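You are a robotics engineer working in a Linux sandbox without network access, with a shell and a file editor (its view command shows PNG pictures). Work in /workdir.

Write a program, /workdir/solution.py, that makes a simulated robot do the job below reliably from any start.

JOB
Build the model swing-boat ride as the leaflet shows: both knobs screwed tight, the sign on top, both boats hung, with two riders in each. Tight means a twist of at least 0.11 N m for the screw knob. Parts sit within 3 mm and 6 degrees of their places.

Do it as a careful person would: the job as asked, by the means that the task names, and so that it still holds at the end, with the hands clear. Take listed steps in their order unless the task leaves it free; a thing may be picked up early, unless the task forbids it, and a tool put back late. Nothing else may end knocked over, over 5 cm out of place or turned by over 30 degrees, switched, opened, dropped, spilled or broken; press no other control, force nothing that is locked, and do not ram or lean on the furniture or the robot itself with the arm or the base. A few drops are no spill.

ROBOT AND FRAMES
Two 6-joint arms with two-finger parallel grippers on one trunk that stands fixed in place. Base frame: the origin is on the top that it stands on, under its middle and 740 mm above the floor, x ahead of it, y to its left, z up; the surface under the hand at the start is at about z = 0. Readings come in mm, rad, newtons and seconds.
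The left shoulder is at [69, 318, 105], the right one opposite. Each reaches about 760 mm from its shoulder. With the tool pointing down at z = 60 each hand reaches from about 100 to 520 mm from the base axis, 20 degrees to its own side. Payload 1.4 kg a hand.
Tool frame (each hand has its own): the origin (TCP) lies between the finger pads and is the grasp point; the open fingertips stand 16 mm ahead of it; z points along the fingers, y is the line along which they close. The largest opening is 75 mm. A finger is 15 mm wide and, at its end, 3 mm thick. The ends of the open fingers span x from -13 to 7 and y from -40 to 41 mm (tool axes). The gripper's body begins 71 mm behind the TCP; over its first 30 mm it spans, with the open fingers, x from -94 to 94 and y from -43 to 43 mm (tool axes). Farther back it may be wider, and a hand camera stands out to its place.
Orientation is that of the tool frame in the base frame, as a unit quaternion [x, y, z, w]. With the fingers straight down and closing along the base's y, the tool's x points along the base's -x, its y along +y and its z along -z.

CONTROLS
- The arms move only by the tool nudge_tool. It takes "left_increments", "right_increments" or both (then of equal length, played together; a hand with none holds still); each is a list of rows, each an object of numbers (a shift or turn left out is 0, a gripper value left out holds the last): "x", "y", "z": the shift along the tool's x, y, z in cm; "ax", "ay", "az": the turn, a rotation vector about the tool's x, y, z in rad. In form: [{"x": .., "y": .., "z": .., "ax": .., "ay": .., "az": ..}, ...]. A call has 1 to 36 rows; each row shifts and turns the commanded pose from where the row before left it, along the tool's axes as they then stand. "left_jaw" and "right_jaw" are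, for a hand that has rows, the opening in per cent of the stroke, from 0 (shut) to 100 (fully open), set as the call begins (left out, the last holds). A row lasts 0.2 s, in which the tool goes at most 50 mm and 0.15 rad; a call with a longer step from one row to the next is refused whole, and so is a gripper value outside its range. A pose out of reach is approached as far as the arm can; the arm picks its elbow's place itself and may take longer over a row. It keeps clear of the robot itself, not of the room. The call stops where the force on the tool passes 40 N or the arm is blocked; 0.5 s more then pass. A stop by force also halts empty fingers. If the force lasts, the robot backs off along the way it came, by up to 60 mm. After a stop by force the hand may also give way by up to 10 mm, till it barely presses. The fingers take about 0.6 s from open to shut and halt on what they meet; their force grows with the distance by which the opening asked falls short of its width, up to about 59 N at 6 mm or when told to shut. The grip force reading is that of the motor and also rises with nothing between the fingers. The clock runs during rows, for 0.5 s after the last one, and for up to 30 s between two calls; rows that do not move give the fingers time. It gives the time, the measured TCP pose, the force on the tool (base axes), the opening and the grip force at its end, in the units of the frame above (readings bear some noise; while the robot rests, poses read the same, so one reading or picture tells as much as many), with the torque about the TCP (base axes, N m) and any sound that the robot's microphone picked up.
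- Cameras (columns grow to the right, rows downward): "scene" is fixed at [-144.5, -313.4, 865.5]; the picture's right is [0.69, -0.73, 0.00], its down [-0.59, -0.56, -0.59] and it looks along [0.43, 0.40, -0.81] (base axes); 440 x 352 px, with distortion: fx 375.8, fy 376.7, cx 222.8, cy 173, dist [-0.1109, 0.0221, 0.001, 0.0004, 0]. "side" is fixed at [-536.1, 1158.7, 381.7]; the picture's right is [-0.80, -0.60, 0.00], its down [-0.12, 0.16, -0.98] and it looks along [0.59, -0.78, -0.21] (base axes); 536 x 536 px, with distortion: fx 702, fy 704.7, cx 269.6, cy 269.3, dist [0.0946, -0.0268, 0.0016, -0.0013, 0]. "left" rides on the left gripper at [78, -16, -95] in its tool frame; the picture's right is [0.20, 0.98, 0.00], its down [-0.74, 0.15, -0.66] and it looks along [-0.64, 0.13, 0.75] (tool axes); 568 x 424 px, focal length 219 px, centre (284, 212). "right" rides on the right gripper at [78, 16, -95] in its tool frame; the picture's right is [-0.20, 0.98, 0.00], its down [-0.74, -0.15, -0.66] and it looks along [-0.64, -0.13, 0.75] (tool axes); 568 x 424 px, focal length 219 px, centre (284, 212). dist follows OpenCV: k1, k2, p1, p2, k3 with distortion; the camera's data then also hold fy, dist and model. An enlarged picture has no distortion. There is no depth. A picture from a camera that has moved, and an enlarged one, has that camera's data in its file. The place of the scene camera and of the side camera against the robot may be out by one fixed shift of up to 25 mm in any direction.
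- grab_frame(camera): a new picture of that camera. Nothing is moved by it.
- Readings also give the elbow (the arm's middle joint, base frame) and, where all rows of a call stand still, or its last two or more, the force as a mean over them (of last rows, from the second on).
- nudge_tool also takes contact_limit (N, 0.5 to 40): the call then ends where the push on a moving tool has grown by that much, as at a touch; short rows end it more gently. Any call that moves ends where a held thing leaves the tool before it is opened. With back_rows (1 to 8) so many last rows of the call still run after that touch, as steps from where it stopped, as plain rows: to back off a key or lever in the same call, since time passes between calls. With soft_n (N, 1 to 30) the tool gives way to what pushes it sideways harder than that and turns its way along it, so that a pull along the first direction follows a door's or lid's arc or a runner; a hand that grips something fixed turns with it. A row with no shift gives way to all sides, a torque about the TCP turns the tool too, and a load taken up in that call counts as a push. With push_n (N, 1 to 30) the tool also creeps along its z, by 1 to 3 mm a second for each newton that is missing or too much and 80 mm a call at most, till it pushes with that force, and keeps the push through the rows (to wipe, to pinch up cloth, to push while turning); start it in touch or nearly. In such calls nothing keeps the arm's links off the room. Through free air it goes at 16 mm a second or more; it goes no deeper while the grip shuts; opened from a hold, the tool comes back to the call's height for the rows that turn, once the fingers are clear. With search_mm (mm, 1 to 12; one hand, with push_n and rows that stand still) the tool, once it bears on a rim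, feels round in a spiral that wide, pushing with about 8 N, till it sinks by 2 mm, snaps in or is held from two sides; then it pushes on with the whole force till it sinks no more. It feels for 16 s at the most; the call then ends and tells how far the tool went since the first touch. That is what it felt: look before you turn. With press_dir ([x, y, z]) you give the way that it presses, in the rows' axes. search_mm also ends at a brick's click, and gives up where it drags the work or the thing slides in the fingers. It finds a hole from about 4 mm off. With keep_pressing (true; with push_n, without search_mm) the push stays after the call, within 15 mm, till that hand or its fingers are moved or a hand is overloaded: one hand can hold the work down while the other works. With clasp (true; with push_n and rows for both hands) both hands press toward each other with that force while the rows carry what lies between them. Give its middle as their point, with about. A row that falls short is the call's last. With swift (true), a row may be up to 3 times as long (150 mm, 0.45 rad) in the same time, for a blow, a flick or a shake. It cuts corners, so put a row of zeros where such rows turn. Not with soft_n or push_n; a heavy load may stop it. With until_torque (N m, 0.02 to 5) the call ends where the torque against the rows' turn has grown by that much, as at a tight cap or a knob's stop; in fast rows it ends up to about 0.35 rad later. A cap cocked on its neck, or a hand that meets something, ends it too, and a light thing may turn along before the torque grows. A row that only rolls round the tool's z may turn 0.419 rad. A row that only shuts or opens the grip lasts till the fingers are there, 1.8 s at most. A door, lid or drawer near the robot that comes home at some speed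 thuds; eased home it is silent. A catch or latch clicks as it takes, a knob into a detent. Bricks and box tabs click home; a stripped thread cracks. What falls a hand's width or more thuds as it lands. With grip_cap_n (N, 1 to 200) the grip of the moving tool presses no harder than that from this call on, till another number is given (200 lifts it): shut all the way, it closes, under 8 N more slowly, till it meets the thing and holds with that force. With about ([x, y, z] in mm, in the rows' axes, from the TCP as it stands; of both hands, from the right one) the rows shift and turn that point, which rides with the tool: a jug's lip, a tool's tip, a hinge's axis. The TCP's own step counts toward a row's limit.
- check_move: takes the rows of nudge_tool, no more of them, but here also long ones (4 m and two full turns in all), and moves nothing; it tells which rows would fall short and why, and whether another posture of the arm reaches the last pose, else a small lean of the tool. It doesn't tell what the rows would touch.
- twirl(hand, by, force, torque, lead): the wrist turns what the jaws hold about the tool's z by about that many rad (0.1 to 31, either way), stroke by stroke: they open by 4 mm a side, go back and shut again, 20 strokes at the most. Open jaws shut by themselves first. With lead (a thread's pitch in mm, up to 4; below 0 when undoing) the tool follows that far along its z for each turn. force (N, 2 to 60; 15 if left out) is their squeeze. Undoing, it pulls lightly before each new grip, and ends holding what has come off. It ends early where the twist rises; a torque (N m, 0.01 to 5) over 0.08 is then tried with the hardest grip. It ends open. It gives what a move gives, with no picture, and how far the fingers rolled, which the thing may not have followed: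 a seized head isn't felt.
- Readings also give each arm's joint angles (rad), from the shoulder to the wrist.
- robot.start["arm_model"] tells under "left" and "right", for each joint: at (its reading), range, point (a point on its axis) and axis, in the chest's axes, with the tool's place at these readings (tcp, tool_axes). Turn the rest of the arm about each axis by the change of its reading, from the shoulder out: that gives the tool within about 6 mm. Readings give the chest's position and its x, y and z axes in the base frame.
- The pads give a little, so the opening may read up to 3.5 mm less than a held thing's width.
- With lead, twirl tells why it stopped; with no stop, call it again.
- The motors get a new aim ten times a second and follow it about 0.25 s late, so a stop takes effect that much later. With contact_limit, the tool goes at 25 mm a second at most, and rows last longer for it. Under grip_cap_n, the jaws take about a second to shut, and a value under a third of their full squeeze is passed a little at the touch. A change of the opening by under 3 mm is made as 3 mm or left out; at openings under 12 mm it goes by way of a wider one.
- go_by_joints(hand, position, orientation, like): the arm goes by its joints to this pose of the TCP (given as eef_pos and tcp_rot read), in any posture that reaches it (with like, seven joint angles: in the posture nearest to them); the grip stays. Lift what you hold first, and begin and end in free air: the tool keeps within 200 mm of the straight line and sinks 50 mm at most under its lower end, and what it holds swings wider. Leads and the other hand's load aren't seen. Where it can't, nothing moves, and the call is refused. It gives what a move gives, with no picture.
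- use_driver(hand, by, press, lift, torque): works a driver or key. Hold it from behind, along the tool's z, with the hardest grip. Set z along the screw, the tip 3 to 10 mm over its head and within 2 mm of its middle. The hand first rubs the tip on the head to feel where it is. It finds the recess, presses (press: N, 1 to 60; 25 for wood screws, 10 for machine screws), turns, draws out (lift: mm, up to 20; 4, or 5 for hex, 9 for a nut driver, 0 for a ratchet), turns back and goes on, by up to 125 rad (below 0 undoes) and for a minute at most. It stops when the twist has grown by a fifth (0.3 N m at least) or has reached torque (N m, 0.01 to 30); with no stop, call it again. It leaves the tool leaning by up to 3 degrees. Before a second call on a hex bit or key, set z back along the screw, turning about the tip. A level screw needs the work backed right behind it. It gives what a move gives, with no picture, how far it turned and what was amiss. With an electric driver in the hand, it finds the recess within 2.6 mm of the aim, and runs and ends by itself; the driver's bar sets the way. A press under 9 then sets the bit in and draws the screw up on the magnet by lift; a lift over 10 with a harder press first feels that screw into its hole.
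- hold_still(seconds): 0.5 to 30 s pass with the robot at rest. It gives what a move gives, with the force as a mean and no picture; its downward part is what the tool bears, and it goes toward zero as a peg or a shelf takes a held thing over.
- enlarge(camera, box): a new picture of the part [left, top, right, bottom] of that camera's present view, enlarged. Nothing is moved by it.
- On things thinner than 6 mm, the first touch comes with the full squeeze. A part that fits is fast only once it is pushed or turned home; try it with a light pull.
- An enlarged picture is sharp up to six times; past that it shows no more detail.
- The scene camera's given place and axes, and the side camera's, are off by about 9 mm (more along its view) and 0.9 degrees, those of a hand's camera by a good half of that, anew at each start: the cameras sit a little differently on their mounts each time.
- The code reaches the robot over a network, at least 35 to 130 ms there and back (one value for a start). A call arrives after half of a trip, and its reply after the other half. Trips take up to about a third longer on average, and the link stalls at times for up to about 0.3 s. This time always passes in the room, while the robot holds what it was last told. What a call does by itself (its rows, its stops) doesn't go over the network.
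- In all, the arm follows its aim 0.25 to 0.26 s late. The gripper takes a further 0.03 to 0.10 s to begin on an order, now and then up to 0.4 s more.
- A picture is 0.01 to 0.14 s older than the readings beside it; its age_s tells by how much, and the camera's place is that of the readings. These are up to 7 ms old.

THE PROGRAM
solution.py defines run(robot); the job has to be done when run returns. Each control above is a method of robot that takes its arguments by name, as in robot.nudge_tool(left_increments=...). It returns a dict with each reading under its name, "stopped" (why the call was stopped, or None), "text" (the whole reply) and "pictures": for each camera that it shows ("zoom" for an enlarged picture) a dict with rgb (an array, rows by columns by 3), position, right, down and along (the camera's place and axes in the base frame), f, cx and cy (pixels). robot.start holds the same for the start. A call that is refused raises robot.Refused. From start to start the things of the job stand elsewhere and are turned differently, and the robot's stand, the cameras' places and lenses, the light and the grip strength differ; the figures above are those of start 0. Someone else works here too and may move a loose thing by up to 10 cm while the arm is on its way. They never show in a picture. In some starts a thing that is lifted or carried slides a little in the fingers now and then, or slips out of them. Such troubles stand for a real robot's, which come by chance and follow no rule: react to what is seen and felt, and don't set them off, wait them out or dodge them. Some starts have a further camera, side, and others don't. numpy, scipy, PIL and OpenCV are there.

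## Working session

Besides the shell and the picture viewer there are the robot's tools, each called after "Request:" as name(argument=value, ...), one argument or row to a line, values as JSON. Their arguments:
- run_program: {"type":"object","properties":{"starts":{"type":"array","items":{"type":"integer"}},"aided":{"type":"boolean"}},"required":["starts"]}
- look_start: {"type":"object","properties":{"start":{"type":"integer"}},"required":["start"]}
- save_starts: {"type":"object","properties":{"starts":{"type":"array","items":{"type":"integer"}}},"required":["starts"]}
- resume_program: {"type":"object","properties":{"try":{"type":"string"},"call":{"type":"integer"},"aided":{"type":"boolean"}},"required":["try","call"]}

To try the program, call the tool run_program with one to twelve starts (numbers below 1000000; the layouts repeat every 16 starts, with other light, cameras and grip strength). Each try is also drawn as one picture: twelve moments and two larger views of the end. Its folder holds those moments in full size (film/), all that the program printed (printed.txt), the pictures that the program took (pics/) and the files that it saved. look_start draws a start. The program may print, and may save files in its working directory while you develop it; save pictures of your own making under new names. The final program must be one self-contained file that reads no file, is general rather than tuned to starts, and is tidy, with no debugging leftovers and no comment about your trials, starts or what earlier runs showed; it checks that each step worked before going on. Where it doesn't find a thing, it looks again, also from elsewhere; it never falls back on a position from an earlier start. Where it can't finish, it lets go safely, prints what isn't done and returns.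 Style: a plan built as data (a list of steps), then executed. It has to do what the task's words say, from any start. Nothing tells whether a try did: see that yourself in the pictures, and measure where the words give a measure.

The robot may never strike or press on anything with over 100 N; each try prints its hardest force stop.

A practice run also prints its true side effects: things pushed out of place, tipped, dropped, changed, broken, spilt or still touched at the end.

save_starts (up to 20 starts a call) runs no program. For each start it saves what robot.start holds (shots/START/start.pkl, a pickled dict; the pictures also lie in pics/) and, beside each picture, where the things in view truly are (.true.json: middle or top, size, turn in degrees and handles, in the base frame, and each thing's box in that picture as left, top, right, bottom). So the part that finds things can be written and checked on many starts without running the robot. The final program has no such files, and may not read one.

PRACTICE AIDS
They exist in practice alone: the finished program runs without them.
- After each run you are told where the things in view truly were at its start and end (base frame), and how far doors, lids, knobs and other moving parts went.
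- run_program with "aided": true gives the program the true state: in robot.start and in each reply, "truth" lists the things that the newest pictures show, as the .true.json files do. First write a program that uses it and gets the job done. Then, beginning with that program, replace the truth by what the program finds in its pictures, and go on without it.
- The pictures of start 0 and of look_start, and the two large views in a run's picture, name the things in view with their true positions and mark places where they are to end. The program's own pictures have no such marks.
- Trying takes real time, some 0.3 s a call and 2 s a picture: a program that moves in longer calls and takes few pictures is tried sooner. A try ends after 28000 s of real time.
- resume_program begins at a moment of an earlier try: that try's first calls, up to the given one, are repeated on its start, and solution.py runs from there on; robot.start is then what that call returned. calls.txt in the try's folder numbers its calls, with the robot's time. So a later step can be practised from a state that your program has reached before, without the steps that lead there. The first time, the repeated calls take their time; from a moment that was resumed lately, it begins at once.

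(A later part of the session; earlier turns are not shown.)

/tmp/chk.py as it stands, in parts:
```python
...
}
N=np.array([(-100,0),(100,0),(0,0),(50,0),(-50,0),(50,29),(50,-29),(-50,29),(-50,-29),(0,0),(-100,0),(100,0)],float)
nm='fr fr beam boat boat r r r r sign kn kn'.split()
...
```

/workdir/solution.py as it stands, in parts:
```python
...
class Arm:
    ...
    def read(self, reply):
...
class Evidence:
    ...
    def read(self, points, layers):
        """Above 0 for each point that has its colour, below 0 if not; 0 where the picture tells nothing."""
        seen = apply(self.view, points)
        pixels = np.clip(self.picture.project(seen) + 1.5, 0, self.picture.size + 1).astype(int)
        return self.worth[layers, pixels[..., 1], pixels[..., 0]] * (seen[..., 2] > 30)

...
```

Request:
run_program(
  starts=[8000,8001,8002,8003,640000,640001,640002,640003],
)

```text
start 8000: the program ran to its end; ended at 1678 s after 974 calls; force stops 0; side effects: none; picture: runs/077_start8000/film.png
truly, at the start (base frame, mm): ride base middle [338.0, 174.0, 11.0], turned -79.0 degrees; a-frame middle [374.0, 496.0, 91.0], turned -100.0 degrees; a-frame middle [357.0, 398.0, 91.0], turned -100.0 degrees; cross beam middle [187.0, 499.0, 34.0], turned -100.0 degrees; swing boat middle [389.0, -34.0, 88.0], turned -85.0 degrees; swing boat middle [398.0, -134.0, 88.0], turned -85.0 degrees; rider doll middle [218.0, -35.0, 39.0], turned -85.0 degrees; rider doll middle [223.0, -90.0, 39.0], turned -85.0 degrees; rider doll middle [228.0, -145.0, 39.0], turned -85.0 degrees; rider doll middle [234.0, -199.0, 39.0], turned -85.0 degrees; ride sign middle [291.0, -114.0, 33.0], turned -85.0 degrees; screw knob middle [261.0, 516.0, 34.0],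 turned -100.0 degrees; screw knob middle [244.0, 418.0, 34.0], turned -100.0 degrees; frame board middle [295.0, 480.0, 14.0], turned -100.0 degrees; boat board middle [326.0, -111.0, 10.0], turned -85.0 degrees
truly, at the end (base frame, mm): ride base middle [311.0, 192.0, 11.0], turned -61.0 degrees; a-frame middle [262.0, 279.0, 93.0], turned 118.0 degrees; a-frame middle [359.0, 104.0, 93.0], turned 119.0 degrees; cross beam middle [310.0, 192.0, 163.0], turned 119.0 degrees; swing boat middle [335.0, 147.0, 124.0], turned -61.0 degrees; swing boat middle [286.0, 235.0, 124.0], turned -61.0 degrees; rider doll middle [360.0, 162.0, 85.0], turned 108.0 degrees; rider doll middle [309.0, 133.0, 85.0], turned -57.0 degrees; rider doll middle [311.0, 248.0, 85.0], turned 132.0 degrees; rider doll middle [261.0, 220.0, 86.0], turned 153.0 degrees; ride sign middle [311.0, 192.0, 181.0], turned -61.0 degrees; screw knob middle [262.0, 279.0, 183.0], turned 165.0 degrees; screw knob middle [359.0, 104.0, 183.0], turned -136.0 degrees; frame board middle [295.0, 480.0, 14.0], turned -100.0 degrees
The ride is built.

start 8001: the program ran to its end; ended at 1760 s after 968 calls; force stops 0; side effects: none; picture: runs/077_start8001/film.png
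truly, at the start (base frame, mm): ride base middle [274.0, 270.0, 11.0], turned -81.0 degrees; a-frame middle [329.0, 589.0, 91.0], turned -87.0 degrees; a-frame middle [334.0, 490.0, 91.0], turned -87.0 degrees; cross beam middle [146.0, 550.0, 34.0], turned -87.0 degrees; swing boat middle [350.0, 55.0, 88.0], turned -90.0 degrees; swing boat middle [350.0, -45.0, 88.0], turned -90.0 degrees; rider doll middle [180.0, 70.0, 39.0], turned -90.0 degrees; rider doll middle [180.0, 15.0, 39.0], turned -90.0 degrees; rider doll middle [180.0, -40.0, 39.0], turned -90.0 degrees; rider doll middle [180.0, -95.0, 39.0], turned -90.0 degrees; ride sign middle [245.0, -15.0, 33.0], turned -90.0 degrees; screw knob middle [214.0, 584.0, 34.0], turned -87.0 degrees; screw knob middle [219.0, 484.0, 34.0], turned -87.0 degrees; swing-boat ride leaflet middle [545.0, 254.0, 133.0], turned -91.0 degrees; frame board middle [256.0, 556.0, 14.0], turned -87.0 degrees; boat board middle [280.0, -15.0, 10.0], turned -90.0 degrees
truly, at the end (base frame, mm): ride base middle [274.0, 261.0, 11.0], turned -59.0 degrees; a-frame middle [222.0, 346.0, 93.0], turned -59.0 degrees; a-frame middle [326.0, 176.0, 93.0], turned 121.0 degrees; cross beam middle [274.0, 261.0, 163.0], turned 121.0 degrees; swing boat middle [300.0, 218.0, 124.0], turned -59.0 degrees; swing boat middle [248.0, 303.0, 124.0], turned -59.0 degrees; rider doll middle [325.0, 233.0, 85.0], turned 116.0 degrees; rider doll middle [275.0, 203.0, 85.0], turned -50.0 degrees; rider doll middle [273.0, 318.0, 85.0], turned 105.0 degrees; rider doll middle [222.0, 287.0, 86.0], turned -34.0 degrees; ride sign middle [274.0, 262.0, 181.0], turned -58.0 degrees; screw knob middle [222.0, 346.0, 183.0], turned 115.0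 degrees; screw knob middle [326.0, 176.0, 183.0], turned 31.0 degrees; frame board middle [256.0, 556.0, 14.0], turned -87.0 degrees
The ride is built.

start 8002: the program ran to its end; ended at 1800 s after 1117 calls; force stops 0; side effects: none; picture: runs/077_start8002/film.png
truly, at the start (base frame, mm): ride base middle [336.0, 77.0, 11.0], turned -89.0 degrees; a-frame middle [380.0, 386.0, 91.0], turned -93.0 degrees; a-frame middle [375.0, 286.0, 91.0], turned -93.0 degrees; cross beam middle [194.0, 365.0, 34.0], turned -93.0 degrees; swing boat middle [395.0, -138.0, 88.0], turned -87.0 degrees; swing boat middle [401.0, -237.0, 88.0], turned -87.0 degrees; rider doll middle [224.0, -133.0, 39.0], turned -87.0 degrees; rider doll middle [227.0, -188.0, 39.0], turned -87.0 degrees; rider doll middle [231.0, -243.0, 39.0], turned -87.0 degrees; rider doll middle [234.0, -298.0, 39.0], turned -87.0 degrees; ride sign middle [294.0, -214.0, 33.0], turned -87.0 degrees; screw knob middle [265.0, 392.0, 34.0], turned -93.0 degrees; screw knob middle [260.0, 292.0, 34.0], turned -93.0 degrees; boat board middle [329.0, -212.0, 10.0], turned -87.0 degrees; frame board middle [304.0, 360.0, 14.0], turned -93.0 degrees; swing-boat ride leaflet middle [612.0, 62.0, 133.0], turned -91.0 degrees
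truly, at the end (base frame, mm): ride base middle [252.0, 89.0, 11.0], turned -80.0 degrees; a-frame middle [235.0, 187.0, 93.0], turned 100.0 degrees; a-frame middle [270.0, -9.0, 93.0], turned -80.0 degrees; cross beam middle [252.0, 89.0, 163.0], turned 100.0 degrees; swing boat middle [261.0, 38.0, 124.0], turned -80.0 degrees; swing boat middle [243.0, 138.0, 124.0], turned -80.0 degrees; rider doll middle [290.0, 43.0, 85.0], turned 124.0 degrees; rider doll middle [232.0, 32.0, 85.0], turned 56.0 degrees; rider doll middle [273.0, 142.0, 85.0], turned 22.0 degrees; rider doll middle [215.0, 132.0, 85.0], turned 98.0 degrees; ride sign middle [252.0, 89.0, 181.0], turned -80.0 degrees; screw knob middle [235.0, 187.0, 183.0], turned 58.0 degrees; screw knob middle [270.0, -9.0, 183.0], turned -112.0 degrees; frame board middle [304.0, 360.0, 14.0], turned -93.0 degrees; boat board middle [329.0, -212.0, 10.0], turned -87.0 degrees
The ride is built.

start 8003: the program ran to its end; ended at 1719 s after 995 calls; force stops 0; side effects: none; picture: runs/077_start8003/film.png
truly, at the start (base frame, mm): ride base middle [325.0, 174.0, 11.0], turned -90.0 degrees; a-frame middle [396.0, 476.0, 91.0], turned -95.0 degrees; a-frame middle [388.0, 376.0, 91.0], turned -95.0 degrees; cross beam middle [210.0, 461.0, 34.0], turned -95.0 degrees; swing boat middle [400.0, -45.0, 88.0], turned -90.0 degrees; swing boat middle [400.0, -145.0, 88.0], turned -90.0 degrees; rider doll middle [230.0, -30.0, 39.0], turned -90.0 degrees; rider doll middle [230.0, -85.0, 39.0], turned -90.0 degrees; rider doll middle [230.0, -140.0, 39.0], turned -90.0 degrees; rider doll middle [230.0, -195.0, 39.0], turned -90.0 degrees; ride sign middle [295.0, -115.0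, 33.0], turned -90.0 degrees; screw knob middle [282.0, 485.0, 34.0], turned -95.0 degrees; screw knob middle [273.0, 386.0, 34.0], turned -95.0 degrees; boat board middle [330.0, -115.0, 10.0], turned -90.0 degrees; frame board middle [319.0, 452.0, 14.0], turned -95.0 degrees
truly, at the end (base frame, mm): ride base middle [299.0, 183.0, 11.0], turned -62.0 degrees; a-frame middle [252.0, 271.0, 93.0], turned 118.0 degrees; a-frame middle [347.0, 96.0, 93.0], turned -62.0 degrees; cross beam middle [299.0, 184.0, 163.0], turned 119.0 degrees; swing boat middle [323.0, 140.0, 124.0], turned -61.0 degrees; swing boat middle [275.0, 225.0, 124.0], turned -61.0 degrees; rider doll middle [348.0, 154.0, 85.0], turned 116.0 degrees; rider doll middle [296.0, 126.0, 85.0], turned -68.0 degrees; rider doll middle [299.0, 240.0, 85.0], turned 161.0 degrees; rider doll middle [248.0, 212.0, 86.0], turned -61.0 degrees; ride sign middle [299.0, 183.0, 181.0], turned -61.0 degrees; screw knob middle [252.0, 271.0, 183.0], turned -178.0 degrees; screw knob middle [347.0, 96.0, 183.0], turned -172.0 degrees; frame board middle [319.0, 452.0, 14.0], turned -95.0 degrees
mount near rider of the left boat: the rider can't be brought to its place as it is held
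The ride is built.

start 640000: the program ran to its end; ended at 1753 s after 1015 calls; force stops 0; side effects: none; picture: runs/077_start640000/film.png
truly, at the start (base frame, mm): ride base middle [338.0, 174.0, 11.0], turned -79.0 degrees; a-frame middle [374.0, 496.0, 91.0], turned -100.0 degrees; a-frame middle [357.0, 398.0, 91.0], turned -100.0 degrees; cross beam middle [187.0, 499.0, 34.0], turned -100.0 degrees; swing boat middle [389.0, -34.0, 88.0], turned -85.0 degrees; swing boat middle [398.0, -134.0, 88.0], turned -85.0 degrees; rider doll middle [218.0, -35.0, 39.0], turned -85.0 degrees; rider doll middle [223.0, -90.0, 39.0], turned -85.0 degrees; rider doll middle [228.0, -145.0, 39.0], turned -85.0 degrees; rider doll middle [234.0, -199.0, 39.0], turned -85.0 degrees; ride sign middle [291.0, -114.0, 33.0], turned -85.0 degrees; screw knob middle [261.0, 516.0, 34.0], turned -100.0 degrees; screw knob middle [244.0, 418.0, 34.0], turned -100.0 degrees; frame board middle [295.0, 480.0, 14.0], turned -100.0 degrees; boat board middle [326.0, -111.0, 10.0], turned -85.0 degrees
truly, at the end (base frame, mm): ride base middle [300.0, 189.0, 11.0], turned -61.0 degrees; a-frame middle [251.0, 276.0, 93.0], turned 119.0 degrees; a-frame middle [349.0, 103.0, 93.0], turned 119.0 degrees; cross beam middle [300.0, 189.0, 163.0], turned 120.0 degrees; swing boat middle [324.0, 146.0, 124.0], turned -60.0 degrees; swing boat middle [275.0, 231.0, 124.0], turned -60.0 degrees; rider doll middle [349.0, 161.0, 85.0], turned 119.0 degrees; rider doll middle [299.0, 132.0, 85.0], turned -64.0 degrees; rider doll middle [300.0, 244.0, 85.0], turned -95.0 degrees; rider doll middle [249.0, 217.0, 86.0], turned 129.0 degrees; ride sign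 middle [300.0, 189.0, 181.0], turned -60.0 degrees; screw knob middle [251.0, 275.0, 183.0], turned 156.0 degrees; screw knob middle [349.0, 103.0, 183.0], turned -131.0 degrees; frame board middle [295.0, 480.0, 14.0], turned -100.0 degrees
face base: the base is not where it was
mount near rider of the right boat: the rider can't be brought to its place as it is held
The ride is built.

start 640001: the program ran to its end; ended at 1769 s after 1012 calls; force stops 0; side effects: none; picture: runs/077_start640001/film.png
truly, at the start (base frame, mm): ride base middle [274.0, 270.0, 11.0], turned -81.0 degrees; a-frame middle [329.0, 589.0, 91.0], turned -87.0 degrees; a-frame middle [334.0, 490.0, 91.0], turned -87.0 degrees; cross beam middle [146.0, 550.0, 34.0], turned -87.0 degrees; swing boat middle [350.0, 55.0, 88.0], turned -90.0 degrees; swing boat middle [350.0, -45.0, 88.0], turned -90.0 degrees; rider doll middle [180.0, 70.0, 39.0], turned -90.0 degrees; rider doll middle [180.0, 15.0, 39.0], turned -90.0 degrees; rider doll middle [180.0, -40.0, 39.0], turned -90.0 degrees; rider doll middle [180.0, -95.0, 39.0], turned -90.0 degrees; ride sign middle [245.0, -15.0, 33.0], turned -90.0 degrees; screw knob middle [214.0, 584.0, 34.0], turned -87.0 degrees; screw knob middle [219.0, 484.0, 34.0], turned -87.0 degrees; swing-boat ride leaflet middle [545.0, 254.0, 133.0], turned -91.0 degrees; frame board middle [256.0, 556.0, 14.0], turned -87.0 degrees; boat board middle [280.0, -15.0, 10.0], turned -90.0 degrees
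truly, at the end (base frame, mm): ride base middle [290.0, 264.0, 11.0], turned -56.0 degrees; a-frame middle [234.0, 346.0, 93.0], turned 123.0 degrees; a-frame middle [345.0, 181.0, 93.0], turned 124.0 degrees; cross beam middle [289.0, 263.0, 163.0], turned 124.0 degrees; swing boat middle [317.0, 221.0, 124.0], turned -56.0 degrees; swing boat middle [262.0, 304.0, 124.0], turned -56.0 degrees; rider doll middle [341.0, 237.0, 85.0], turned 110.0 degrees; rider doll middle [293.0, 204.0, 85.0], turned -49.0 degrees; rider doll middle [286.0, 321.0, 86.0], turned 117.0 degrees; rider doll middle [238.0, 289.0, 85.0], turned -34.0 degrees; ride sign middle [290.0, 263.0, 181.0], turned -56.0 degrees; screw knob middle [234.0, 346.0, 183.0], turned 116.0 degrees; screw knob middle [345.0, 181.0, 183.0], turned 43.0 degrees; frame board middle [256.0, 556.0, 14.0], turned -87.0 degrees
The ride is built.

start 640002: the program ran to its end; ended at 1827 s after 1114 calls; force stops 0; side effects: none; picture: runs/077_start640002/film.png
truly, at the start (base frame, mm): ride base middle [336.0, 77.0, 11.0], turned -89.0 degrees; a-frame middle [380.0, 386.0, 91.0], turned -93.0 degrees; a-frame middle [375.0, 286.0, 91.0], turned -93.0 degrees; cross beam middle [194.0, 365.0, 34.0], turned -93.0 degrees; swing boat middle [395.0, -138.0, 88.0], turned -87.0 degrees; swing boat middle [401.0, -238.0, 88.0], turned -87.0 degrees; rider doll middle [224.0, -133.0, 39.0], turned -87.0 degrees; rider doll middle [227.0, -188.0, 39.0], turned -87.0 degrees; rider doll middle [231.0, -243.0, 39.0], turned -87.0 degrees; rider doll middle [234.0, -298.0, 39.0], turned -87.0 degrees; ride sign middle [294.0, -214.0, 33.0], turned -87.0 degrees; screw knob middle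 [265.0, 392.0, 34.0], turned -93.0 degrees; screw knob middle [260.0, 292.0, 34.0], turned -93.0 degrees; boat board middle [329.0, -212.0, 10.0], turned -87.0 degrees; frame board middle [304.0, 360.0, 14.0], turned -93.0 degrees; swing-boat ride leaflet middle [612.0, 62.0, 133.0], turned -91.0 degrees
truly, at the end (base frame, mm): ride base middle [277.0, 99.0, 11.0], turned -86.0 degrees; a-frame middle [271.0, 199.0, 93.0], turned 93.0 degrees; a-frame middle [284.0, -1.0, 93.0], turned -86.0 degrees; cross beam middle [278.0, 99.0, 163.0], turned 94.0 degrees; swing boat middle [281.0, 49.0, 124.0], turned -86.0 degrees; swing boat middle [275.0, 149.0, 124.0], turned -86.0 degrees; rider doll middle [309.0, 50.0, 85.0], turned 108.0 degrees; rider doll middle [252.0, 47.0, 85.0], turned -119.0 degrees; rider doll middle [304.0, 152.0, 85.0], turned -137.0 degrees; rider doll middle [246.0, 147.0, 85.0], turned 75.0 degrees; ride sign middle [278.0, 100.0, 181.0], turned -86.0 degrees; screw knob middle [271.0, 199.0, 183.0], turned -65.0 degrees; screw knob middle [284.0, -1.0, 183.0], turned -117.0 degrees; frame board middle [304.0, 360.0, 14.0], turned -93.0 degrees; boat board middle [329.0, -212.0, 10.0], turned -87.0 degrees
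mount near rider of the right boat: the rider can't be brought to its place as it is held
The ride is built.

start 640003: the program ran to its end; ended at 1616 s after 974 calls; force stops 0; side effects: none; picture: runs/077_start640003/film.png
truly, at the start (base frame, mm): ride base middle [325.0, 174.0, 11.0], turned -90.0 degrees; a-frame middle [396.0, 476.0, 91.0], turned -95.0 degrees; a-frame middle [388.0, 376.0, 91.0], turned -95.0 degrees; cross beam middle [210.0, 461.0, 34.0], turned -95.0 degrees; swing boat middle [400.0, -45.0, 88.0], turned -90.0 degrees; swing boat middle [400.0, -145.0, 88.0], turned -90.0 degrees; rider doll middle [230.0, -30.0, 39.0], turned -90.0 degrees; rider doll middle [230.0, -85.0, 39.0], turned -90.0 degrees; rider doll middle [230.0, -140.0, 39.0], turned -90.0 degrees; rider doll middle [230.0, -195.0, 39.0], turned -90.0 degrees; ride sign middle [295.0, -115.0, 33.0], turned -90.0 degrees; screw knob middle [282.0, 485.0, 34.0], turned -95.0 degrees; screw knob middle [273.0, 386.0, 34.0], turned -95.0 degrees; boat board middle [330.0, -115.0, 10.0], turned -90.0 degrees; frame board middle [319.0, 452.0, 14.0], turned -95.0 degrees
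truly, at the end (base frame, mm): ride base middle [293.0, 179.0, 11.0], turned -67.0 degrees; a-frame middle [253.0, 270.0, 93.0], turned 113.0 degrees; a-frame middle [332.0, 87.0, 93.0], turned -67.0 degrees; cross beam middle [293.0, 178.0, 163.0], turned 113.0 degrees; swing boat middle [313.0, 133.0, 124.0], turned -67.0 degrees; swing boat middle [273.0, 225.0, 124.0], turned -67.0 degrees; rider doll middle [339.0, 144.0, 85.0], turned 101.0 degrees; rider doll middle [286.0, 121.0, 85.0], turned -53.0 degrees; rider doll middle [299.0, 237.0, 85.0], turned 127.0 degrees; rider doll middle [246.0, 213.0, 86.0], turned 87.0 degrees; ride sign middle [294.0, 178.0, 181.0], turned -66.0 degrees; screw knob middle [253.0, 270.0, 183.0], turned -160.0 degrees; screw knob middle [332.0, 87.0, 183.0], turned 180.0 degrees; frame board middle [319.0, 452.0, 14.0], turned -95.0 degrees
The ride is built.
```

```bash
cd /workdir; python3 - <<'E'
s=open('/tmp/chk.py').read()
a=s.index('D={'); b=s.index('N=np.array')
new='''D={
8000:([311,192,-61],[262,279,359,104,310,192,335,147,286,235,360,162,309,133,311,248,261,220,311,192,262,279,359,104],[118,119,119,-61,-61,-61]),
8001:([274,261,-59],[222,346,326,176,274,261,300,218,248,303,325,233,275,203,273,318,222,287,274,262,222,346,326,176],[-59,121,121,-59,-59,-58]),
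8002:([252,89,-80],[235,187,270,-9,252,89,261,38,243,138,290,43,232,32,273,142,215,132,252,89,235,187,270,-9],[100,-80,100,-80,-80,-80]),
8003:([299,183,-62],[252,271,347,96,299,184,323,140,275,225,348,154,296,126,299,240,248,212,299,183,252,271,347,96],[118,-62,119,-61,-61,-61]),
640000:([300,189,-61],[251,276,349,103,300,189,324,146,275,231,349,161,299,132,300,244,249,217,300,189,251,275,349,103],[119,119,120,-60,-60,-60]),
640001:([290,264,-56],[234,346,345,181,289,263,317,221,262,304,341,237,293,204,286,321,238,289,290,263,234,346,345,181],[123,124,124,-56,-56,-56]),
640002:([277,99,-86],[271,199,284,-1,278,99,281,49,275,149,309,50,252,47,304,152,246,147,278,100,271,199,284,-1],[93,-86,94,-86,-86,-86]),
640003:([293,179,-67],[253,270,332,87,293,178,313,133,273,225,339,144,286,121,299,237,246,213,294,178,253,270,332,87],[113,-67,113,-67,-67,-66]),
}
'''
exec(s[:a]+new+s[b:])
E
cmp solution.py final_v3.py && cmp solution.py runs/077_start640003/solution.py && echo same
```

```text
8000 worst mm 2.1 (r) boats [1.3 1.1] riders vs boat 1.1 worst turn 1
8001 worst mm 1.9 (r) boats [0.4 0.7] riders vs boat 1.5 worst turn 1
8002 worst mm 2.7 (r) boats [1.8 0.3] riders vs boat 1.8 worst turn 0
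8003 worst mm 2.0 (r) boats [1.  1.9] riders vs boat 1.9 worst turn 1
640000 worst mm 2.9 (r) boats [0.8 1.5] riders vs boat 1.3 worst turn 1
640001 worst mm 2.5 (r) boats [1.8 1.5] riders vs boat 1.2 worst turn 1
640002 worst mm 1.8 (r) boats [0.8 1.2] riders vs boat 1.3 worst turn 1
640003 worst mm 1.4 (sign) boats [0.2 0.2] riders vs boat 0.8 worst turn 1
same
```

View /workdir/runs/077_start640000/film.png

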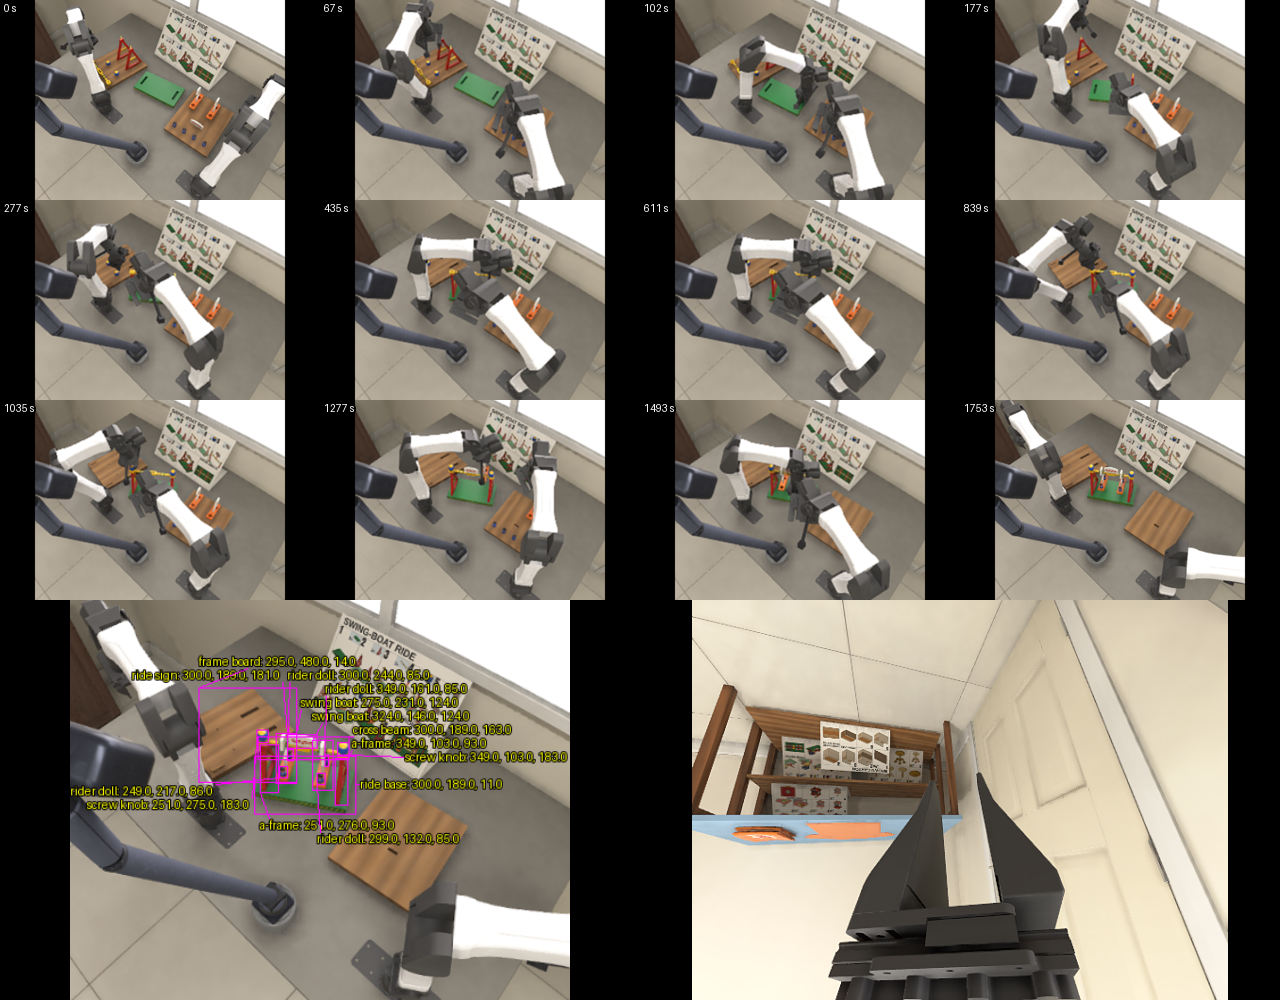

